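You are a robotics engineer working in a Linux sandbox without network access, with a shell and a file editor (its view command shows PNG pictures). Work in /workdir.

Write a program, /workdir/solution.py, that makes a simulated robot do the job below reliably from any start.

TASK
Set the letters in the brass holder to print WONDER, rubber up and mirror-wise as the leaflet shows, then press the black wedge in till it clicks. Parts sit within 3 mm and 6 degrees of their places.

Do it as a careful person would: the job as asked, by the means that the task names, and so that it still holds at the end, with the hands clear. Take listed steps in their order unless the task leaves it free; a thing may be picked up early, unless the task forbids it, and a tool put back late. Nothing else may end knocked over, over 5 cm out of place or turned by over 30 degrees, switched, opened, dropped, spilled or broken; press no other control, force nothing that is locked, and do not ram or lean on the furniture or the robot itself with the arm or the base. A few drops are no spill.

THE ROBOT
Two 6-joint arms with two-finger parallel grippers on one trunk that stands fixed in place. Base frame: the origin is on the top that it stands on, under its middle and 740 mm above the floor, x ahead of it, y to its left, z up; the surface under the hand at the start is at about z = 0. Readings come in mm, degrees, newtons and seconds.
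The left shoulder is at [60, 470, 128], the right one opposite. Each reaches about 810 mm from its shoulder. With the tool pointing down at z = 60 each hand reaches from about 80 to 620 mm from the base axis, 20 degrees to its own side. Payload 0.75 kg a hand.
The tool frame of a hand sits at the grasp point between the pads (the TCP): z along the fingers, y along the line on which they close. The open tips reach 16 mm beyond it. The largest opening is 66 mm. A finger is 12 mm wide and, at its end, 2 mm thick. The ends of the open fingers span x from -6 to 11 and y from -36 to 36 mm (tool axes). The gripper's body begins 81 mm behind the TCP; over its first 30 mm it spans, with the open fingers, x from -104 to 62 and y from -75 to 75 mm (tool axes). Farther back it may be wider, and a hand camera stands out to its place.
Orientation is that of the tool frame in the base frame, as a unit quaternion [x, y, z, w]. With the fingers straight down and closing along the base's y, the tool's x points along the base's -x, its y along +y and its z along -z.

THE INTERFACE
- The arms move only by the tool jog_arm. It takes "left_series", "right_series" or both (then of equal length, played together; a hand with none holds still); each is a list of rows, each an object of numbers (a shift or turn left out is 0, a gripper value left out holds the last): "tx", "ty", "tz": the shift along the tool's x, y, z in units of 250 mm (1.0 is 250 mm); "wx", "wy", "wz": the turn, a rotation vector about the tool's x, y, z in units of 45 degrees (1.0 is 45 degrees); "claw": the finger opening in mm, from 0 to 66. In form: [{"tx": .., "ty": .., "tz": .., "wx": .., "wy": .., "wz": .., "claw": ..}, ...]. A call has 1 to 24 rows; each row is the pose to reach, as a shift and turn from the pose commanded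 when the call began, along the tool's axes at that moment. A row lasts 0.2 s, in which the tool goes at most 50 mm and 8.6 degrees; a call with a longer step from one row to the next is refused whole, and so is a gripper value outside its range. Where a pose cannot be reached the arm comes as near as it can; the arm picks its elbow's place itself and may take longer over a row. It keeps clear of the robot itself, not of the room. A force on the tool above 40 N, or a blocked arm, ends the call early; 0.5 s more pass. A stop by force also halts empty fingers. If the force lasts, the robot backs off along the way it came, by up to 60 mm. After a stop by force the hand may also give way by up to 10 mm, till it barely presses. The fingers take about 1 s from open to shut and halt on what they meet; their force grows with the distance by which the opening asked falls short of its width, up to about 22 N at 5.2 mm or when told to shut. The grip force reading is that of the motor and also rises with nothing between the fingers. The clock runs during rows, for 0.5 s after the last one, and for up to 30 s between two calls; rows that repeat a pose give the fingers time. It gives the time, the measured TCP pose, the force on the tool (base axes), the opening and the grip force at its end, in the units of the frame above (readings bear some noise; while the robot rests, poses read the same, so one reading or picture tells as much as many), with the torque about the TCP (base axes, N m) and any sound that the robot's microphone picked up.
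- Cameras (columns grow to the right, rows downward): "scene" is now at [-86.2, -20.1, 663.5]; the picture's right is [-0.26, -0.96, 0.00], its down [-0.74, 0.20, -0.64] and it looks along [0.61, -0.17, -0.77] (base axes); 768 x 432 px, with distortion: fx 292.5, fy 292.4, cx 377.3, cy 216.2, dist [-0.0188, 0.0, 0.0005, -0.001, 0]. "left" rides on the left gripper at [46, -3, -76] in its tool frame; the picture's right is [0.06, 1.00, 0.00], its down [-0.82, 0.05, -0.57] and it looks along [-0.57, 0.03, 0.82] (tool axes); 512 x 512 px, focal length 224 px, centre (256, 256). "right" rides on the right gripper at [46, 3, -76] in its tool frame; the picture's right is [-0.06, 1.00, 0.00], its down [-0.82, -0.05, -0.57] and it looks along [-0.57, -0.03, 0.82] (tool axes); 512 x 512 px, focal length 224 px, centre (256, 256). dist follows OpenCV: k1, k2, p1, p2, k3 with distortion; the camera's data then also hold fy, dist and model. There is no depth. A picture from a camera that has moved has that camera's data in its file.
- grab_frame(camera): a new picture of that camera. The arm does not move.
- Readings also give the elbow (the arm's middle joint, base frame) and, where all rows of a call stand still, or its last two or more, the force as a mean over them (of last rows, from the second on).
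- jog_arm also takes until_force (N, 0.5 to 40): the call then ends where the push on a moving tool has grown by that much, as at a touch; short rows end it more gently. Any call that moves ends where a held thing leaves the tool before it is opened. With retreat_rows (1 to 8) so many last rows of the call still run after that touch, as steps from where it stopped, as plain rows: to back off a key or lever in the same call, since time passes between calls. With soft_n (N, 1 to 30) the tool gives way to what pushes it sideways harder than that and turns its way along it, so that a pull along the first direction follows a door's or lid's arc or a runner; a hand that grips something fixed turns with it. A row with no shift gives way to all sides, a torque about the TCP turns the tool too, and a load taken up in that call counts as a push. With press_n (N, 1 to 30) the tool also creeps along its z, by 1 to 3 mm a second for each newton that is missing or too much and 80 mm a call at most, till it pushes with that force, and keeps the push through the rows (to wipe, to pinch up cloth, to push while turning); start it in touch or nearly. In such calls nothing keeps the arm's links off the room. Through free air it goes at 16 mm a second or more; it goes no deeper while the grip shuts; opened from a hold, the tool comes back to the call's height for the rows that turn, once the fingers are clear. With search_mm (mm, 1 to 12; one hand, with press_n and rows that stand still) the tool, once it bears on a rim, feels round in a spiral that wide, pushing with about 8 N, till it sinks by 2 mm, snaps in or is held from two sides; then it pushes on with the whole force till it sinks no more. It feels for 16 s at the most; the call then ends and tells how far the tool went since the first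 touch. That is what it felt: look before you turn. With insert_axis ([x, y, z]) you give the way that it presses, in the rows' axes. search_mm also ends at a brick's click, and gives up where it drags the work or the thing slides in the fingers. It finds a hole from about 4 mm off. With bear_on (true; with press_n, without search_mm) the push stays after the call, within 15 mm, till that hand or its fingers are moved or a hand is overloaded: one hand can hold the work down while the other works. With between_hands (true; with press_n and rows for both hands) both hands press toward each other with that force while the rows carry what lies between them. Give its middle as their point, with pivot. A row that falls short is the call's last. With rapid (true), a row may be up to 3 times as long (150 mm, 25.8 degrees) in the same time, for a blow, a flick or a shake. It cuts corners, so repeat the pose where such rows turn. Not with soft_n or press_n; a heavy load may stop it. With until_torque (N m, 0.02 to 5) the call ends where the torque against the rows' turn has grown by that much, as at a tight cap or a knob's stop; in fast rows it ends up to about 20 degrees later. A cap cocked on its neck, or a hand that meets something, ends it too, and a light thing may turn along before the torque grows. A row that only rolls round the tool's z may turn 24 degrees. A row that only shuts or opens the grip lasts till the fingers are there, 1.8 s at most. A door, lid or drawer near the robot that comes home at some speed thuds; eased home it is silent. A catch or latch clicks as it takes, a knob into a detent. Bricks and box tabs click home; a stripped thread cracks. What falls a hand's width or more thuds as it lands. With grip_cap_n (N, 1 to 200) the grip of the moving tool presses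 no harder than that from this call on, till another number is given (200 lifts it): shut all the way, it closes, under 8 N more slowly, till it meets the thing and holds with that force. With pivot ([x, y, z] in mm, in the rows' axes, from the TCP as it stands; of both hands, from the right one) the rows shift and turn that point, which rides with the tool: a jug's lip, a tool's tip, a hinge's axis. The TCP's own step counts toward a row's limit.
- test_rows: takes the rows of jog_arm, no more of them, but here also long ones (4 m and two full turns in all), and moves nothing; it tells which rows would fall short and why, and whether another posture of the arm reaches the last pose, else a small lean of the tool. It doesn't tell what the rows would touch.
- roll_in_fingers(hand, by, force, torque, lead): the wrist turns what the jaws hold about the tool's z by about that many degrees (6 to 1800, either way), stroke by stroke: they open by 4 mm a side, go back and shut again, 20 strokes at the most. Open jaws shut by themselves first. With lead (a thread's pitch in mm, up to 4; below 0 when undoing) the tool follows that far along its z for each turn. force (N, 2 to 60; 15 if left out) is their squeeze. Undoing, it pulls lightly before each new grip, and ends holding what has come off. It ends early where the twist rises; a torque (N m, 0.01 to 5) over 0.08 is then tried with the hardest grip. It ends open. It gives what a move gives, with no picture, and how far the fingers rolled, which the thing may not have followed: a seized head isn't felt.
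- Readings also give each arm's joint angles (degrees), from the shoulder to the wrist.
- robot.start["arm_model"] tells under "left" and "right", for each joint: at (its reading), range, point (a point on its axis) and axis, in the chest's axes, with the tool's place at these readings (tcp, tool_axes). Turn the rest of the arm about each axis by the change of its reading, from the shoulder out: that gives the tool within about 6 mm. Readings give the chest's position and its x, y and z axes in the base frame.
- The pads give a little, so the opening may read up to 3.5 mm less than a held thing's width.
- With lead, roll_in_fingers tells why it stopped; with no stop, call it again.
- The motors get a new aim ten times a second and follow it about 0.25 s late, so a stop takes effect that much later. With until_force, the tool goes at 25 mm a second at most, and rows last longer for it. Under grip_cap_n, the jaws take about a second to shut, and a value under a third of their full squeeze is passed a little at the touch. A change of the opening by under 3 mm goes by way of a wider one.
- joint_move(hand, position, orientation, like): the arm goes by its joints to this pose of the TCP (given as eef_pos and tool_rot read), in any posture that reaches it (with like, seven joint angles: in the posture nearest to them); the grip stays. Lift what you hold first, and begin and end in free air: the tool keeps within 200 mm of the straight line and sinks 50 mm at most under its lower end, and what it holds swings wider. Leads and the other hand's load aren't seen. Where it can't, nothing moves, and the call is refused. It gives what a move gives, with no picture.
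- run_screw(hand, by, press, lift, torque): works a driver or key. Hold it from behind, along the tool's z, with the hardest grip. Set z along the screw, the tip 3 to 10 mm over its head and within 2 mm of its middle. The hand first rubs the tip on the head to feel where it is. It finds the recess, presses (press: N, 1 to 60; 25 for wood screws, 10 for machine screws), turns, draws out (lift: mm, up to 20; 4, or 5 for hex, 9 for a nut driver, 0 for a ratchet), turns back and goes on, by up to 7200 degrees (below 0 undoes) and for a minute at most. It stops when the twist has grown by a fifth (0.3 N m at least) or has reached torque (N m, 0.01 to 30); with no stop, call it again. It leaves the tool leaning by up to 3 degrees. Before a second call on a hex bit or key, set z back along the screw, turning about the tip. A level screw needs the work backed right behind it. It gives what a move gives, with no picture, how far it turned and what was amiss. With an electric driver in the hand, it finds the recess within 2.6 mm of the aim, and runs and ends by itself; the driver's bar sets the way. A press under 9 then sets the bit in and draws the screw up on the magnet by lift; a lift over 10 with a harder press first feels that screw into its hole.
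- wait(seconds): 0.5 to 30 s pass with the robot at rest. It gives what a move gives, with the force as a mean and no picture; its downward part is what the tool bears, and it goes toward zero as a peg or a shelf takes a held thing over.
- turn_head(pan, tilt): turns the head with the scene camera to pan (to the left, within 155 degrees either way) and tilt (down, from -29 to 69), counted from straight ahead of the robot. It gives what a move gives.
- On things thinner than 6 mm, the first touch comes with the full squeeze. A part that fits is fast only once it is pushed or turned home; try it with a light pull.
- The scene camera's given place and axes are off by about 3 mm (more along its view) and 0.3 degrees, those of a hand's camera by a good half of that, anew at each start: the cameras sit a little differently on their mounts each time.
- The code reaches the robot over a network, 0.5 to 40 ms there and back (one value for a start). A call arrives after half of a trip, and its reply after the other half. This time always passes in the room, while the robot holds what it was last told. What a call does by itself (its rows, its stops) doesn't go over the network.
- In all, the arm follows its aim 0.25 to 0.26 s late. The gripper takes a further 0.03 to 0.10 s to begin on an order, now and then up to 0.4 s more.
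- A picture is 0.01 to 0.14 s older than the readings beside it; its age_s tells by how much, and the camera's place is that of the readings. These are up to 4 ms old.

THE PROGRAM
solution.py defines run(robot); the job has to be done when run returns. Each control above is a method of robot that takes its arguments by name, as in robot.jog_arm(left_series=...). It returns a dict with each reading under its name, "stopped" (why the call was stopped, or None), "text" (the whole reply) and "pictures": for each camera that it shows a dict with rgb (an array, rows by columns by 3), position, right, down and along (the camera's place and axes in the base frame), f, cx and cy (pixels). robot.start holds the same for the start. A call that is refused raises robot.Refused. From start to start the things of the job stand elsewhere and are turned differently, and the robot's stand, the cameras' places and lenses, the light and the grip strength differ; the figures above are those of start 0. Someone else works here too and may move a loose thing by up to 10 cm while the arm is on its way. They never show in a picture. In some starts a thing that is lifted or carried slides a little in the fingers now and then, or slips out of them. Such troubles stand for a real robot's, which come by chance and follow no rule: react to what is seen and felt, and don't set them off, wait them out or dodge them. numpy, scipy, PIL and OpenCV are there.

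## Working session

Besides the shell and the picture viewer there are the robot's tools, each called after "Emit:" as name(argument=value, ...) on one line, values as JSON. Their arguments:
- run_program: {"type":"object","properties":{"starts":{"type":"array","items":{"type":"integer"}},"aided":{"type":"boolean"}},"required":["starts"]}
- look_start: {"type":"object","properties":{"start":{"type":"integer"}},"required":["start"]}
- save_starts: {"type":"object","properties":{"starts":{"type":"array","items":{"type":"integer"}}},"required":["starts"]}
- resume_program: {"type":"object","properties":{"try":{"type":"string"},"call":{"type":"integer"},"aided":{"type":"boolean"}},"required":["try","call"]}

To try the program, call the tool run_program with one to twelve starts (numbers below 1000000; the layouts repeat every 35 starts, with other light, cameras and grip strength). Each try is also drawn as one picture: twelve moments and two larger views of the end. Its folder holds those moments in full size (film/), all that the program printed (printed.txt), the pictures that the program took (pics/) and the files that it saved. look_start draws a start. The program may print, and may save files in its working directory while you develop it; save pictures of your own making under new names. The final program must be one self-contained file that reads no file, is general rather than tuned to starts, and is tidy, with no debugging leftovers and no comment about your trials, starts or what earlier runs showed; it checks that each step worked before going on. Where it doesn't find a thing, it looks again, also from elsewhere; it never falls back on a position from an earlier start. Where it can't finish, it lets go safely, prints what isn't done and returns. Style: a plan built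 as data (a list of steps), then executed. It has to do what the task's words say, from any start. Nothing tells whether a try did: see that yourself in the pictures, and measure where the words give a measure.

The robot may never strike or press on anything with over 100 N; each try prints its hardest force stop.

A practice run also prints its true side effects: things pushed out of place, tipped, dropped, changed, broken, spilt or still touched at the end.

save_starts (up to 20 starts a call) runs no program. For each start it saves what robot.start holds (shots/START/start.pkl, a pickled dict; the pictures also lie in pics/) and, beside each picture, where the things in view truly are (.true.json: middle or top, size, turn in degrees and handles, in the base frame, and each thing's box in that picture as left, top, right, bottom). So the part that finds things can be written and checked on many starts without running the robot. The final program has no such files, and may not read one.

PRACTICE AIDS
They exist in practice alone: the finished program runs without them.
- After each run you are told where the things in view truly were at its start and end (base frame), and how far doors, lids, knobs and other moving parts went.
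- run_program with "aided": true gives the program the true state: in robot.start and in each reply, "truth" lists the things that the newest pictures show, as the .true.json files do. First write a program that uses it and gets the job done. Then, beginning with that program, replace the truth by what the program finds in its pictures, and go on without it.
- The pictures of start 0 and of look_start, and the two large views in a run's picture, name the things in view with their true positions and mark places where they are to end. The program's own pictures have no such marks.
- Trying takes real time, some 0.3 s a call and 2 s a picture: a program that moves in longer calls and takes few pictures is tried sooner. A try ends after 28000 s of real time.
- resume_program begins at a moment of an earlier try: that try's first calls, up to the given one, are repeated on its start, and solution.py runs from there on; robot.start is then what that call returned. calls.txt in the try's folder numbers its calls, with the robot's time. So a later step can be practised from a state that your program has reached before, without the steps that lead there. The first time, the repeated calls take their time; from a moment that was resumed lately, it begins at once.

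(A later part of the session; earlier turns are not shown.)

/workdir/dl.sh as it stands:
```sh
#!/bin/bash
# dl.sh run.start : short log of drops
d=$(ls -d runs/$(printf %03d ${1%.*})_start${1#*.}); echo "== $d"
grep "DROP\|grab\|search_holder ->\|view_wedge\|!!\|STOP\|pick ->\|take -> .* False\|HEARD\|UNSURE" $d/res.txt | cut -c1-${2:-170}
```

Emit:
run_program(starts=[115,116,117,118,119,120,121,122,123,124,125,126], aided=true)

```text
start 115: the program ran to its end; ended at 305 s after 207 calls; force stops 0; side effects: none; picture: runs/035_start115/film.png
truly, at the start (base frame, mm): brass letter holder middle [197.0, -296.0, 12.0], turned -56.0 degrees; letter r stamp middle [320.0, -320.0, 16.0], turned -26.0 degrees; letter e stamp middle [327.0, -137.0, 16.0], turned -35.0 degrees; letter d stamp middle [282.0, -9.0, 16.0], turned -163.0 degrees; letter n stamp middle [288.0, -231.0, 16.0], turned 50.0 degrees; letter o stamp middle [190.0, -174.0, 16.0], turned -100.0 degrees; letter w stamp middle [338.0, 80.0, 16.0], turned 175.0 degrees; locking wedge middle [259.0, -119.0, 14.0], turned 59.0 degrees; shrine column middle [373.0, 395.0, 69.0], turned -90.0 degrees; shrine column middle [373.0, 335.0, 69.0], turned -90.0 degrees; column stand middle [373.0, 365.0, 10.0], turned -90.0 degrees; leaflet middle [576.0, 545.0, 133.0], turned -90.0 degrees; shrine plinth middle [268.0, 545.0, 10.0], turned -90.0 degrees; brass finial middle [363.0, 270.0, 15.0], turned -90.0 degrees; shrine roof middle [248.0, 320.0, 22.0], turned -90.0 degrees; brass finial middle [363.0, 220.0, 15.0], turned -90.0 degrees
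truly, at the end (base frame, mm): brass letter holder middle [197.0, -292.0, 12.0], turned -56.0 degrees; letter r stamp middle [164.0, -244.0, 27.0], turned -56.0 degrees; letter e stamp middle [173.0, -257.0, 27.0], turned -56.0 degrees; letter d stamp middle [182.0, -270.0, 27.0], turned -56.0 degrees; letter n stamp middle [193.0, -286.0, 27.0], turned 124.0 degrees; letter o stamp middle [204.0, -303.0, 27.0], turned 124.0 degrees; letter w stamp middle [218.0, -323.0, 27.0], turned -56.0 degrees; locking wedge middle [230.0, -342.0, 25.0], turned -56.0 degrees; shrine column middle [373.0, 395.0, 69.0], turned -90.0 degrees; shrine column middle [373.0, 335.0, 69.0], turned -90.0 degrees; column stand middle [373.0, 365.0, 10.0], turned -90.0 degrees; leaflet middle [576.0, 545.0, 133.0], turned -90.0 degrees; shrine plinth middle [268.0, 545.0, 10.0], turned -90.0 degrees; letter s stamp middle [288.0, -410.0, 16.0], turned -90.0 degrees; brass finial middle [363.0, 270.0, 15.0], turned -90.0 degrees; shrine roof middle [248.0, 320.0, 22.0], turned -90.0 degrees
Trying to set the D: the D is no longer there.
WONDER is set and the wedge has clicked.
calls 207 clock 305.3 cpu 10

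start 116: the program ran to its end; ended at 363 s after 244 calls; force stops 0; side effects: none; picture: runs/035_start116/film.png
truly, at the start (base frame, mm): brass letter holder middle [294.0, -161.0, 12.0], turned 76.0 degrees; letter r stamp middle [432.0, -183.0, 16.0], turned -101.0 degrees; letter e stamp middle [307.0, -276.0, 16.0], turned 33.0 degrees; letter d stamp middle [158.0, -191.0, 16.0], turned -91.0 degrees; letter n stamp middle [402.0, -326.0, 16.0], turned -77.0 degrees; letter o stamp middle [387.0, -109.0, 16.0], turned 36.0 degrees; letter w stamp middle [461.0, 56.0, 16.0], turned 167.0 degrees; locking wedge middle [384.0, 73.0, 14.0], turned 36.0 degrees; shrine column middle [423.0, 395.0, 69.0], turned -90.0 degrees; shrine column middle [423.0, 335.0, 69.0], turned -90.0 degrees; shrine plinth middle [318.0, 545.0, 10.0], turned -90.0 degrees; column stand middle [423.0, 365.0, 10.0], turned -90.0 degrees; leaflet middle [626.0, 545.0, 133.0], turned -90.0 degrees; shrine roof middle [298.0, 320.0, 22.0], turned -90.0 degrees; brass finial middle [413.0, 270.0, 15.0], turned -90.0 degrees; brass finial middle [413.0, 220.0, 15.0], turned -90.0 degrees
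truly, at the end (base frame, mm): brass letter holder middle [294.0, -162.0, 12.0], turned 76.0 degrees; letter r stamp middle [280.0, -218.0, 27.0], turned 76.0 degrees; letter e stamp middle [284.0, -203.0, 27.0], turned 76.0 degrees; letter d stamp middle [287.0, -187.0, 27.0], turned 76.0 degrees; letter n stamp middle [292.0, -169.0, 27.0], turned -104.0 degrees; letter o stamp middle [297.0, -149.0, 27.0], turned 76.0 degrees; letter w stamp middle [303.0, -126.0, 27.0], turned 76.0 degrees; locking wedge middle [309.0, -104.0, 25.0], turned -104.0 degrees; shrine column middle [423.0, 395.0, 69.0], turned -90.0 degrees; shrine column middle [423.0, 335.0, 69.0], turned -90.0 degrees; letter s stamp middle [338.0, -410.0, 16.0], turned -90.0 degrees; shrine plinth middle [318.0, 545.0, 10.0], turned -90.0 degrees; column stand middle [423.0, 365.0, 10.0], turned -90.0 degrees; leaflet middle [626.0, 545.0, 133.0], turned -90.0 degrees; shrine roof middle [298.0, 320.0, 22.0], turned -90.0 degrees; brass finial middle [413.0, 270.0, 15.0], turned -90.0 degrees
Trying to set the W: the W is not where it was.
WONDER is set and the wedge has clicked.
calls 244 clock 363.2 cpu 10

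start 117: the program ran to its end; ended at 303 s after 225 calls; force stops 0; side effects: none; picture: runs/035_start117/film.png
truly, at the start (base frame, mm): brass letter holder middle [369.0, -83.0, 12.0], turned -10.0 degrees; letter r stamp middle [428.0, -255.0, 16.0], turned 160.0 degrees; letter e stamp middle [168.0, -256.0, 16.0], turned 56.0 degrees; letter d stamp middle [353.0, -6.0, 16.0], turned 3.0 degrees; letter n stamp middle [436.0, -303.0, 16.0], turned 98.0 degrees; letter o stamp middle [249.0, -199.0, 16.0], turned -173.0 degrees; letter w stamp middle [379.0, 35.0, 16.0], turned -88.0 degrees; locking wedge middle [264.0, -437.0, 14.0], turned 143.0 degrees; shrine column middle [423.0, 395.0, 69.0], turned -90.0 degrees; shrine column middle [423.0, 335.0, 69.0], turned -90.0 degrees; letter s stamp middle [338.0, -410.0, 16.0], turned -90.0 degrees; column stand middle [423.0, 365.0, 10.0], turned -90.0 degrees; shrine plinth middle [318.0, 545.0, 10.0], turned -90.0 degrees; leaflet middle [627.0, 545.0, 133.0], turned -90.0 degrees; shrine roof middle [298.0, 320.0, 22.0], turned -90.0 degrees; brass finial middle [413.0, 270.0, 15.0], turned -90.0 degrees
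truly, at the end (base frame, mm): brass letter holder middle [369.0, -83.0, 12.0], turned -10.0 degrees; letter r stamp middle [312.0, -72.0, 27.0], turned -10.0 degrees; letter e stamp middle [327.0, -75.0, 27.0], turned -10.0 degrees; letter d stamp middle [343.0, -78.0, 27.0], turned -10.0 degrees; letter n stamp middle [362.0, -82.0, 27.0], turned -10.0 degrees; letter o stamp middle [382.0, -85.0, 27.0], turned 170.0 degrees; letter w stamp middle [406.0, -90.0, 27.0], turned -10.0 degrees; locking wedge middle [428.0, -94.0, 25.0], turned 169.0 degrees; shrine column middle [423.0, 395.0, 69.0], turned -90.0 degrees; shrine column middle [423.0, 335.0, 69.0], turned -90.0 degrees; letter s stamp middle [338.0, -410.0, 16.0], turned -90.0 degrees; shrine plinth middle [318.0, 545.0, 10.0], turned -90.0 degrees; column stand middle [423.0, 365.0, 10.0], turned -90.0 degrees; leaflet middle [627.0, 545.0, 133.0], turned -90.0 degrees; shrine roof middle [298.0, 320.0, 22.0], turned -90.0 degrees; brass finial middle [413.0, 270.0, 15.0], turned -90.0 degrees
WONDER is set and the wedge has clicked.
calls 225 clock 302.6 cpu 9

start 118: the program ran to its end; ended at 358 s after 240 calls; force stops 0; side effects: none; picture: runs/035_start118/film.png
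truly, at the start (base frame, mm): brass letter holder middle [336.0, 12.0, 12.0], turned 79.0 degrees; letter r stamp middle [412.0, -32.0, 16.0], turned 178.0 degrees; letter e stamp middle [470.0, -127.0, 16.0], turned 92.0 degrees; letter d stamp middle [439.0, -233.0, 16.0], turned -145.0 degrees; letter n stamp middle [306.0, -136.0, 16.0], turned -100.0 degrees; letter o stamp middle [418.0, -297.0, 16.0], turned 26.0 degrees; letter w stamp middle [212.0, -207.0, 16.0], turned -47.0 degrees; locking wedge middle [216.0, 0.0, 14.0], turned -100.0 degrees; letter a stamp middle [268.0, -20.0, 16.0], turned -90.0 degrees; brass finial middle [413.0, 220.0, 15.0], turned -90.0 degrees; letter s stamp middle [338.0, -410.0, 16.0], turned -90.0 degrees; brass finial middle [413.0, 270.0, 15.0], turned -90.0 degrees; shrine roof middle [298.0, 320.0, 22.0], turned -90.0 degrees; shrine column middle [423.0, 335.0, 69.0], turned -90.0 degrees; leaflet middle [617.0, -236.0, 133.0], turned -91.0 degrees; column stand middle [423.0, 365.0, 10.0], turned -90.0 degrees
truly, at the end (base frame, mm): brass letter holder middle [332.0, 3.0, 12.0], turned 78.0 degrees; letter r stamp middle [320.0, -54.0, 27.0], turned 78.0 degrees; letter e stamp middle [323.0, -39.0, 27.0], turned 78.0 degrees; letter d stamp middle [327.0, -22.0, 27.0], turned 78.0 degrees; letter n stamp middle [330.0, -4.0, 27.0], turned -102.0 degrees; letter o stamp middle [335.0, 16.0, 27.0], turned 78.0 degrees; letter w stamp middle [340.0, 40.0, 27.0], turned 78.0 degrees; locking wedge middle [345.0, 62.0, 25.0], turned -102.0 degrees; shrine column middle [423.0, 395.0, 69.0], turned -90.0 degrees; shrine column middle [423.0, 335.0, 69.0], turned -90.0 degrees; letter s stamp middle [338.0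, -410.0, 16.0], turned -90.0 degrees; shrine plinth middle [318.0, 545.0, 10.0], turned -90.0 degrees; column stand middle [423.0, 365.0, 10.0], turned -90.0 degrees; leaflet middle [627.0, 545.0, 133.0], turned -90.0 degrees; shrine roof middle [298.0, 320.0, 22.0], turned -90.0 degrees; brass finial middle [413.0, 270.0, 15.0], turned -90.0 degrees
WONDER is set and the wedge has clicked.
calls 240 clock 358.5 cpu 16

start 119: the program ran to its end; ended at 296 s after 198 calls; force stops 0; side effects: none; picture: runs/035_start119/film.png
truly, at the start (base frame, mm): brass letter holder middle [252.0, -298.0, 12.0], turned 1.0 degrees; letter r stamp middle [138.0, -238.0, 16.0], turned -11.0 degrees; letter e stamp middle [125.0, -97.0, 16.0], turned 147.0 degrees; letter d stamp middle [122.0, -28.0, 16.0], turned 58.0 degrees; letter n stamp middle [398.0, -336.0, 16.0], turned 109.0 degrees; letter o stamp middle [333.0, -230.0, 16.0], turned -38.0 degrees; letter w stamp middle [332.0, -134.0, 16.0], turned -168.0 degrees; locking wedge middle [261.0, -131.0, 14.0], turned -47.0 degrees; letter a stamp middle [218.0, -70.0, 16.0], turned -90.0 degrees; brass finial middle [363.0, 170.0, 15.0], turned -90.0 degrees; brass finial middle [363.0, 220.0, 15.0], turned -90.0 degrees; letter s stamp middle [288.0, -460.0, 16.0], turned -90.0 degrees; shrine column middle [373.0, 285.0, 69.0], turned -90.0 degrees; shrine roof middle [248.0, 270.0, 22.0], turned -90.0 degrees; leaflet middle [573.0, -253.0, 133.0], turned -92.0 degrees; shrine column middle [373.0, 345.0, 69.0], turned -90.0 degrees
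truly, at the end (base frame, mm): brass letter holder middle [251.0, -298.0, 12.0], turned 1.0 degrees; letter r stamp middle [192.0, -300.0, 27.0], turned 1.0 degrees; letter e stamp middle [208.0, -299.0, 27.0], turned 1.0 degrees; letter d stamp middle [225.0, -299.0, 27.0], turned 1.0 degrees; letter n stamp middle [243.0, -299.0, 27.0], turned 1.0 degrees; letter o stamp middle [264.0, -298.0, 27.0], turned -179.0 degrees; letter w stamp middle [288.0, -297.0, 27.0], turned 1.0 degrees; locking wedge middle [310.0, -297.0, 25.0], turned 2.0 degrees; shrine column middle [373.0, 345.0, 69.0], turned -90.0 degrees; leaflet middle [577.0, 495.0, 133.0], turned -90.0 degrees; letter s stamp middle [288.0, -460.0, 16.0], turned -90.0 degrees; shrine column middle [373.0, 285.0, 69.0], turned -90.0 degrees; shrine plinth middle [268.0, 495.0, 10.0], turned -90.0 degrees; column stand middle [373.0, 315.0, 10.0], turned -90.0 degrees; leaflet middle [573.0, -253.0, 133.0], turned -92.0 degrees; plum paint tub middle [628.0, -545.0, 23.0], turned -105.0 degrees
WONDER is set and the wedge has clicked.
calls 198 clock 295.7 cpu 8

start 120: the program ran to its end; ended at 625 s after 388 calls; force stops 0; side effects: none; picture: runs/035_start120/film.png
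truly, at the start (base frame, mm): brass letter holder middle [263.0, 127.0, 12.0], turned -28.0 degrees; letter r stamp middle [268.0, -350.0, 16.0], turned -171.0 degrees; letter e stamp middle [166.0, -48.0, 16.0], turned 112.0 degrees; letter d stamp middle [304.0, -81.0, 16.0], turned 21.0 degrees; letter n stamp middle [160.0, -176.0, 16.0], turned -64.0 degrees; letter o stamp middle [322.0, -194.0, 16.0], turned 18.0 degrees; letter w stamp middle [219.0, -111.0, 16.0], turned 94.0 degrees; locking wedge middle [317.0, -284.0, 14.0], turned -125.0 degrees; brass finial middle [363.0, 220.0, 15.0], turned -90.0 degrees; brass finial middle [363.0, 270.0, 15.0], turned -90.0 degrees; shrine column middle [373.0, 335.0, 69.0], turned -90.0 degrees; letter a stamp middle [218.0, -20.0, 16.0], turned -90.0 degrees; leaflet middle [564.0, -187.0, 133.0], turned -89.0 degrees; shrine roof middle [248.0, 320.0, 22.0], turned -90.0 degrees; shrine column middle [373.0, 395.0, 69.0], turned -90.0 degrees; column stand middle [373.0, 365.0, 10.0], turned -90.0 degrees
truly, at the end (base frame, mm): brass letter holder middle [263.0, 127.0, 12.0], turned -28.0 degrees; letter r stamp middle [211.0, 154.0, 27.0], turned -28.0 degrees; letter e stamp middle [225.0, 146.0, 27.0], turned -28.0 degrees; letter d stamp middle [240.0, 139.0, 27.0], turned -28.0 degrees; letter n stamp middle [256.0, 130.0, 27.0], turned 153.0 degrees; letter o stamp middle [275.0, 121.0, 27.0], turned -27.0 degrees; letter w stamp middle [296.0, 109.0, 27.0], turned -27.0 degrees; locking wedge middle [316.0, 99.0, 25.0], turned 152.0 degrees; shrine column middle [373.0, 395.0, 69.0], turned -90.0 degrees; shrine column middle [373.0, 335.0, 69.0], turned -90.0 degrees; leaflet middle [576.0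, 545.0, 133.0], turned -90.0 degrees; column stand middle [373.0, 365.0, 10.0], turned -90.0 degrees; letter s stamp middle [288.0, -410.0, 16.0], turned -90.0 degrees; shrine plinth middle [268.0, 545.0, 10.0], turned -90.0 degrees; brass finial middle [363.0, 270.0, 15.0], turned -90.0 degrees; shrine roof middle [248.0, 320.0, 22.0], turned -90.0 degrees
Trying to set the R: the R is not where it was.
Trying to set the R: the holder is not where it was.
WONDER is set and the wedge has clicked.
calls 388 clock 624.9 cpu 24

start 121: the program ran to its end; ended at 393 s after 353 calls; force stops 0; side effects: none; picture: runs/035_start121/film.png
truly, at the start (base frame, mm): brass letter holder middle [242.0, -265.0, 12.0], turned 0.0 degrees; letter r stamp middle [248.0, -124.0, 16.0], turned -14.0 degrees; letter e stamp middle [401.0, -6.0, 16.0], turned 67.0 degrees; letter d stamp middle [195.0, -371.0, 16.0], turned 116.0 degrees; letter n stamp middle [81.0, -348.0, 16.0], turned -13.0 degrees; letter o stamp middle [407.0, -252.0, 16.0], turned 118.0 degrees; letter w stamp middle [284.0, -63.0, 16.0], turned 4.0 degrees; locking wedge middle [419.0, -56.0, 14.0], turned -174.0 degrees; shrine column middle [373.0, 395.0, 69.0], turned -90.0 degrees; shrine column middle [373.0, 335.0, 69.0], turned -90.0 degrees; letter s stamp middle [288.0, -410.0, 16.0], turned -90.0 degrees; leaflet middle [576.0, 545.0, 133.0], turned -90.0 degrees; column stand middle [373.0, 365.0, 10.0], turned -90.0 degrees; shrine plinth middle [268.0, 545.0, 10.0], turned -90.0 degrees; brass finial middle [363.0, 270.0, 15.0], turned -90.0 degrees; shrine roof middle [248.0, 320.0, 22.0], turned -90.0 degrees
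truly, at the end (base frame, mm): brass letter holder middle [242.0, -265.0, 12.0], turned 0.0 degrees; letter r stamp middle [183.0, -265.0, 27.0], turned 0.0 degrees; letter e stamp middle [199.0, -265.0, 27.0], turned 0.0 degrees; letter d stamp middle [216.0, -265.0, 27.0], turned 0.0 degrees; letter n stamp middle [234.0, -265.0, 27.0], turned -180.0 degrees; letter o stamp middle [255.0, -265.0, 27.0], turned 0.0 degrees; letter w stamp middle [279.0, -265.0, 27.0], turned 0.0 degrees; locking wedge middle [301.0, -264.0, 25.0], turned 0.0 degrees; shrine column middle [373.0, 395.0, 69.0], turned -90.0 degrees; shrine column middle [373.0, 335.0, 69.0], turned -90.0 degrees; letter s stamp middle [288.0, -410.0, 16.0], turned -90.0 degrees; leaflet middle [576.0, 545.0, 133.0], turned -90.0 degrees; column stand middle [373.0, 365.0, 10.0], turned -90.0 degrees; shrine plinth middle [268.0, 545.0, 10.0], turned -90.0 degrees; plum paint tub middle [628.0, -495.0, 23.0], turned -105.0 degrees; brass finial middle [363.0, 270.0, 15.0], turned -90.0 degrees
WONDER is set and the wedge has clicked.
calls 353 clock 392.7 cpu 15

start 122: the program ran to its end; ended at 133 s after 90 calls; force stops 0; side effects: none; picture: runs/035_start122/film.png
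truly, at the start (base frame, mm): brass letter holder middle [281.0, -120.0, 12.0], turned 1.0 degrees; letter r stamp middle [169.0, -328.0, 16.0], turned 180.0 degrees; letter e stamp middle [473.0, -170.0, 16.0], turned 161.0 degrees; letter d stamp middle [395.0, -153.0, 16.0], turned -70.0 degrees; letter n stamp middle [416.0, -304.0, 16.0], turned -128.0 degrees; letter o stamp middle [203.0, -178.0, 16.0], turned -167.0 degrees; letter w stamp middle [221.0, -47.0, 16.0], turned 13.0 degrees; locking wedge middle [378.0, 23.0, 14.0], turned 143.0 degrees; shrine column middle [423.0, 395.0, 69.0], turned -90.0 degrees; shrine column middle [423.0, 335.0, 69.0], turned -90.0 degrees; letter s stamp middle [338.0, -410.0, 16.0], turned -90.0 degrees; shrine plinth middle [318.0, 545.0, 10.0], turned -90.0 degrees; column stand middle [423.0, 365.0, 10.0], turned -90.0 degrees; leaflet middle [626.0, 545.0, 133.0], turned -90.0 degrees; shrine roof middle [298.0, 320.0, 22.0], turned -90.0 degrees; brass finial middle [413.0, 270.0, 15.0], turned -90.0 degrees
truly, at the end (base frame, mm): brass letter holder middle [281.0, -120.0, 12.0], turned 1.0 degrees; letter r stamp middle [288.0, -213.0, 16.0], turned -2.0 degrees; letter e stamp middle [473.0, -170.0, 16.0], turned 161.0 degrees; letter d stamp middle [395.0, -153.0, 16.0], turned -70.0 degrees; letter n stamp middle [416.0, -304.0, 16.0], turned -128.0 degrees; letter o stamp middle [203.0, -178.0, 16.0], turned -167.0 degrees; letter w stamp middle [221.0, -47.0, 16.0], turned 13.0 degrees; locking wedge middle [378.0, 23.0, 14.0], turned 143.0 degrees; letter s stamp middle [338.0, -410.0, 16.0], turned -90.0 degrees; shrine column middle [423.0, 395.0, 69.0], turned -90.0 degrees; shrine column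 middle [423.0, 335.0, 69.0], turned -90.0 degrees; shrine plinth middle [318.0, 545.0, 10.0], turned -90.0 degrees; column stand middle [423.0, 365.0, 10.0], turned -90.0 degrees; leaflet middle [626.0, 545.0, 133.0], turned -90.0 degrees; shrine roof middle [298.0, 320.0, 22.0], turned -90.0 degrees; brass finial middle [413.0, 270.0, 15.0], turned -90.0 degrees
Trying to set the R: the holder is not where it was.
Trying to set the R: the holder is not where it was.
Trying to set the R: the holder is not where it was.
Trying to set the R: the holder is not where it was.
Trying to set the R: the holder is not where it was.
Trying to set the R: the holder is not where it was.
Trying to set the R: the holder is not where it was.
Trying to set the R: the holder is not where it was.
Trying to set the R: the holder is not where it was.
Trying to set the R: the holder is not where it was.
Not done: set the R; set the E; set the D; set the N; set the O; set the W; press the wedge in till it clicks; take the hands away.
calls 90 clock 133.2 cpu 6

start 123: the program ran to its end; ended at 361 s after 669 calls; force stops 0; side effects: none; picture: runs/035_start123/film.png
truly, at the start (base frame, mm): brass letter holder middle [229.0, -312.0, 12.0], turned 49.0 degrees; letter r stamp middle [344.0, -374.0, 16.0], turned 166.0 degrees; letter e stamp middle [383.0, -166.0, 16.0], turned -100.0 degrees; letter d stamp middle [248.0, -208.0, 16.0], turned -144.0 degrees; letter n stamp middle [321.0, -109.0, 16.0], turned -84.0 degrees; letter o stamp middle [341.0, -330.0, 16.0], turned 37.0 degrees; letter w stamp middle [382.0, -78.0, 16.0], turned 163.0 degrees; locking wedge middle [179.0, -419.0, 14.0], turned -35.0 degrees; shrine column middle [423.0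, 345.0, 69.0], turned -90.0 degrees; letter s stamp middle [338.0, -460.0, 16.0], turned -90.0 degrees; shrine plinth middle [318.0, 495.0, 10.0], turned -90.0 degrees; shrine column middle [423.0, 285.0, 69.0], turned -90.0 degrees; column stand middle [423.0, 315.0, 10.0], turned -90.0 degrees; leaflet middle [627.0, 495.0, 133.0], turned -90.0 degrees; shrine roof middle [298.0, 270.0, 22.0], turned -90.0 degrees; leaflet middle [613.0, -275.0, 133.0], turned -94.0 degrees
truly, at the end (base frame, mm): brass letter holder middle [228.0, -316.0, 12.0], turned 50.0 degrees; letter r stamp middle [190.0, -361.0, 27.0], turned 50.0 degrees; letter e stamp middle [200.0, -349.0, 27.0], turned 50.0 degrees; letter d stamp middle [210.0, -336.0, 27.0], turned 50.0 degrees; letter n stamp middle [222.0, -322.0, 27.0], turned 50.0 degrees; letter o stamp middle [236.0, -306.0, 27.0], turned 50.0 degrees; letter w stamp middle [251.0, -287.0, 27.0], turned 50.0 degrees; locking wedge middle [266.0, -271.0, 25.0], turned 50.0 degrees; shrine column middle [423.0, 345.0, 69.0], turned -90.0 degrees; shrine plinth middle [318.0, 495.0, 10.0], turned -90.0 degrees; letter s stamp middle [338.0, -460.0, 16.0], turned -90.0 degrees; shrine column middle [423.0, 285.0, 69.0], turned -90.0 degrees; column stand middle [423.0, 315.0, 10.0], turned -90.0 degrees; leaflet middle [627.0, 495.0, 133.0], turned -90.0 degrees; shrine roof middle [298.0, 270.0, 22.0], turned -90.0 degrees; brass finial middle [413.0, 220.0, 15.0], turned -90.0 degrees
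WONDER is set and the wedge has clicked.
calls 669 clock 361.1 cpu 16

start 124: the program ran to its end; ended at 316 s after 214 calls; force stops 0; side effects: none; picture: runs/035_start124/film.png
truly, at the start (base frame, mm): brass letter holder middle [401.0, -328.0, 12.0], turned 80.0 degrees; letter r stamp middle [207.0, -259.0, 16.0], turned 3.0 degrees; letter e stamp middle [435.0, -61.0, 16.0], turned 31.0 degrees; letter d stamp middle [234.0, -107.0, 16.0], turned 15.0 degrees; letter n stamp middle [426.0, -121.0, 16.0], turned -52.0 degrees; letter o stamp middle [296.0, -125.0, 16.0], turned 111.0 degrees; letter w stamp middle [387.0, 20.0, 16.0], turned -164.0 degrees; locking wedge middle [395.0, -479.0, 14.0], turned -34.0 degrees; letter a stamp middle [268.0, -20.0, 16.0], turned -90.0 degrees; letter s stamp middle [338.0, -410.0, 16.0], turned -90.0 degrees; brass finial middle [413.0, 220.0, 15.0], turned -90.0 degrees; brass finial middle [413.0, 270.0, 15.0], turned -90.0 degrees; leaflet middle [619.0, -212.0, 133.0], turned -90.0 degrees; shrine column middle [423.0, 335.0, 69.0], turned -90.0 degrees; shrine roof middle [298.0, 320.0, 22.0], turned -90.0 degrees; moss paint tub middle [678.0, 105.0, 23.0], turned -90.0 degrees
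truly, at the end (base frame, mm): brass letter holder middle [401.0, -328.0, 12.0], turned 80.0 degrees; letter r stamp middle [392.0, -386.0, 27.0], turned 80.0 degrees; letter e stamp middle [394.0, -370.0, 27.0], turned 80.0 degrees; letter d stamp middle [397.0, -354.0, 27.0], turned 80.0 degrees; letter n stamp middle [400.0, -335.0, 27.0], turned -99.0 degrees; letter o stamp middle [403.0, -315.0, 27.0], turned 81.0 degrees; letter w stamp middle [408.0, -290.0, 27.0], turned 80.0 degrees; locking wedge middle [411.0, -269.0, 25.0], turned -99.0 degrees; shrine column middle [423.0, 395.0, 69.0], turned -90.0 degrees; shrine column middle [423.0, 335.0, 69.0], turned -90.0 degrees; letter s stamp middle [338.0, -410.0, 16.0], turned -90.0 degrees; column stand middle [423.0, 365.0, 10.0], turned -90.0 degrees; shrine plinth middle [318.0, 545.0, 10.0], turned -90.0 degrees; leaflet middle [627.0, 545.0, 133.0], turned -90.0 degrees; shrine roof middle [298.0, 320.0, 22.0], turned -90.0 degrees; brass finial middle [413.0, 270.0, 15.0], turned -90.0 degrees
WONDER is set and the wedge has clicked.
calls 214 clock 315.8 cpu 8

start 125: the program ran to its end; ended at 354 s after 235 calls; force stops 0; side effects: none; picture: runs/035_start125/film.png
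truly, at the start (base frame, mm): brass letter holder middle [398.0, -228.0, 12.0], turned 116.0 degrees; letter r stamp middle [57.0, -279.0, 16.0], turned 70.0 degrees; letter e stamp middle [326.0, -16.0, 16.0], turned -86.0 degrees; letter d stamp middle [238.0, 127.0, 16.0], turned 89.0 degrees; letter n stamp middle [89.0, -169.0, 16.0], turned 145.0 degrees; letter o stamp middle [230.0, -137.0, 16.0], turned -1.0 degrees; letter w stamp middle [201.0, 86.0, 16.0], turned -76.0 degrees; locking wedge middle [241.0, 41.0, 14.0], turned -176.0 degrees; letter a stamp middle [218.0, -20.0, 16.0], turned -90.0 degrees; letter s stamp middle [288.0, -410.0, 16.0], turned -90.0 degrees; brass finial middle [363.0, 220.0, 15.0], turned -90.0 degrees; leaflet middle [580.0, -236.0, 133.0], turned -89.0 degrees; brass finial middle [363.0, 270.0, 15.0], turned -90.0 degrees; shrine column middle [373.0, 335.0, 69.0], turned -90.0 degrees; shrine roof middle [248.0, 320.0, 22.0], turned -90.0 degrees; moss paint tub middle [628.0, 105.0, 23.0], turned -90.0 degrees
truly, at the end (base frame, mm): brass letter holder middle [399.0, -228.0, 12.0], turned 116.0 degrees; letter r stamp middle [424.0, -281.0, 27.0], turned 116.0 degrees; letter e stamp middle [418.0, -267.0, 27.0], turned 116.0 degrees; letter d stamp middle [411.0, -252.0, 27.0], turned 116.0 degrees; letter n stamp middle [402.0, -235.0, 27.0], turned 116.0 degrees; letter o stamp middle [393.0, -217.0, 27.0], turned 116.0 degrees; letter w stamp middle [382.0, -195.0, 27.0], turned 116.0 degrees; locking wedge middle [372.0, -175.0, 25.0], turned 116.0 degrees; shrine column middle [373.0, 395.0, 69.0], turned -90.0 degrees; shrine column middle [373.0, 335.0, 69.0], turned -90.0 degrees; leaflet middle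 [577.0, 545.0, 133.0], turned -90.0 degrees; column stand middle [373.0, 365.0, 10.0], turned -90.0 degrees; letter s stamp middle [288.0, -410.0, 16.0], turned -90.0 degrees; shrine plinth middle [268.0, 545.0, 10.0], turned -90.0 degrees; brass finial middle [363.0, 270.0, 15.0], turned -90.0 degrees; shrine roof middle [248.0, 320.0, 22.0], turned -90.0 degrees
Trying to set the N: stopped in row 11 (right hand): the held thing left the tool; the commanded pose is now the measured one.
WONDER is set and the wedge has clicked.
calls 235 clock 354.4 cpu 10

start 126: the program ran to its end; ended at 713 s after 426 calls; force stops 0; side effects: none; picture: runs/035_start126/film.png
truly, at the start (base frame, mm): brass letter holder middle [462.0, -23.0, 12.0], turned 95.0 degrees; letter r stamp middle [264.0, -278.0, 16.0], turned -94.0 degrees; letter e stamp middle [490.0, -301.0, 16.0], turned -116.0 degrees; letter d stamp middle [398.0, 39.0, 16.0], turned -89.0 degrees; letter n stamp middle [152.0, -208.0, 16.0], turned -143.0 degrees; letter o stamp middle [345.0, -501.0, 16.0], turned -31.0 degrees; letter w stamp middle [438.0, -175.0, 16.0], turned -113.0 degrees; locking wedge middle [96.0, -47.0, 14.0], turned 91.0 degrees; letter a stamp middle [268.0, -20.0, 16.0], turned -90.0 degrees; letter s stamp middle [338.0, -410.0, 16.0], turned -90.0 degrees; brass finial middle [413.0, 220.0, 15.0], turned -90.0 degrees; leaflet middle [622.0, -185.0, 133.0], turned -89.0 degrees; brass finial middle [413.0, 270.0, 15.0], turned -90.0 degrees; shrine roof middle [298.0, 320.0, 22.0], turned -90.0 degrees; shrine column middle [423.0, 335.0, 69.0], turned -90.0 degrees; column stand middle [423.0, 365.0, 10.0], turned -90.0 degrees
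truly, at the end (base frame, mm): brass letter holder middle [459.0, -27.0, 12.0], turned 95.0 degrees; letter r stamp middle [464.0, -85.0, 27.0], turned 95.0 degrees; letter e stamp middle [463.0, -69.0, 27.0], turned 95.0 degrees; letter d stamp middle [461.0, -53.0, 27.0], turned 95.0 degrees; letter n stamp middle [459.0, -34.0, 27.0], turned -85.0 degrees; letter o stamp middle [458.0, -13.0, 27.0], turned 95.0 degrees; letter w stamp middle [455.0, 11.0, 27.0], turned 96.0 degrees; locking wedge middle [453.0, 32.0, 25.0], turned -84.0 degrees; shrine column middle [423.0, 395.0, 69.0], turned -90.0 degrees; shrine column middle [423.0, 335.0, 69.0], turned -90.0 degrees; letter s stamp middle [338.0, -410.0, 16.0], turned -90.0 degrees; column stand middle [423.0, 365.0, 10.0], turned -90.0 degrees; shrine plinth middle [318.0, 545.0, 10.0], turned -90.0 degrees; leaflet middle [627.0, 545.0, 133.0], turned -90.0 degrees; shrine roof middle [298.0, 320.0, 22.0], turned -90.0 degrees; brass finial middle [413.0, 270.0, 15.0], turned -90.0 degrees
Trying to set the N: stopped in row 14 (right hand): the held thing left the tool; the commanded pose is now the measured one.
Trying to set the N: stopped in row 11 (right hand): the held thing left the tool; the commanded pose is now the measured one.
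Trying to set the N: stopped in row 6 (right hand): the held thing left the tool; the commanded pose is now the measured one.
Trying to set the O: stopped in row 13 (right hand): the held thing left the tool; the commanded pose is now the measured one.
Trying to set the O: the O does not go down into the channel.
WONDER is set and the wedge has clicked.
calls 426 clock 713.1 cpu 23
```

```bash
cd /workdir && ls && ./dl.sh 35.122 | head -100
```

```text
__pycache__
an1.py
build.py
cal1.py
cal2.py
cal3.py
cal4.py
cal5.py
cal6.py
cal7.py
core.py
crop.py
dev.py
devlog.py
dl.sh
e1.py
e2.py
ed.py
exp1.py
g1.py
g2.py
g3.py
g4.py
g5.py
g6.py
h1.py
h2.py
h3.py
h4.py
h5.py
h6.py
h7.py
h8.py
h9.py
harness.py
mk.sh
mont.py
my
off.py
parts
pic.py
pics
plan1.py
q1.py
q10.py
q11.py
q12.py
q13.py
q14.py
q15.py
q2.py
q3.py
q4.py
q5.py
q6.py
q7.py
q8.py
q9.py
r1.py
r2.py
r3.py
runs
s1.py
s2.py
s3.py
s4.py
sab_collect.py
sab_drop.py
sab_wedge.py
shots
slips.py
sm.py
solution.py
start0
t1.py
t2.py
t3.py
tab.py
topview.py
v1.py
v2.py
v3.py
v4.py
w1.py
w10.py
w11.py
w12.py
w13.py
w14.py
w15.py
w16.py
w17.py
w2.py
w3.py
w4.py
w5.py
w6.py
w7.py
w8.py
w9.py
== runs/035_start122
 33    29  pick -> R right w 20.7 direct 1 hold [ 0.9  0.2 32.7] pitch -12
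 36    36   !! insert the holder is not where it was
 41    46   !! insert the holder is not where it was
 46    55   !! insert the holder is not where it was
 51    64   !! insert the holder is not where it was
 56    73   !! insert the holder is not where it was
 61    82   !! insert the holder is not where it was
 66    92   !! insert the holder is not where it was
 71   101   !! insert the holder is not where it was
 76   110   !! insert the holder is not where it was
 81   119   !! insert the holder is not where it was
```

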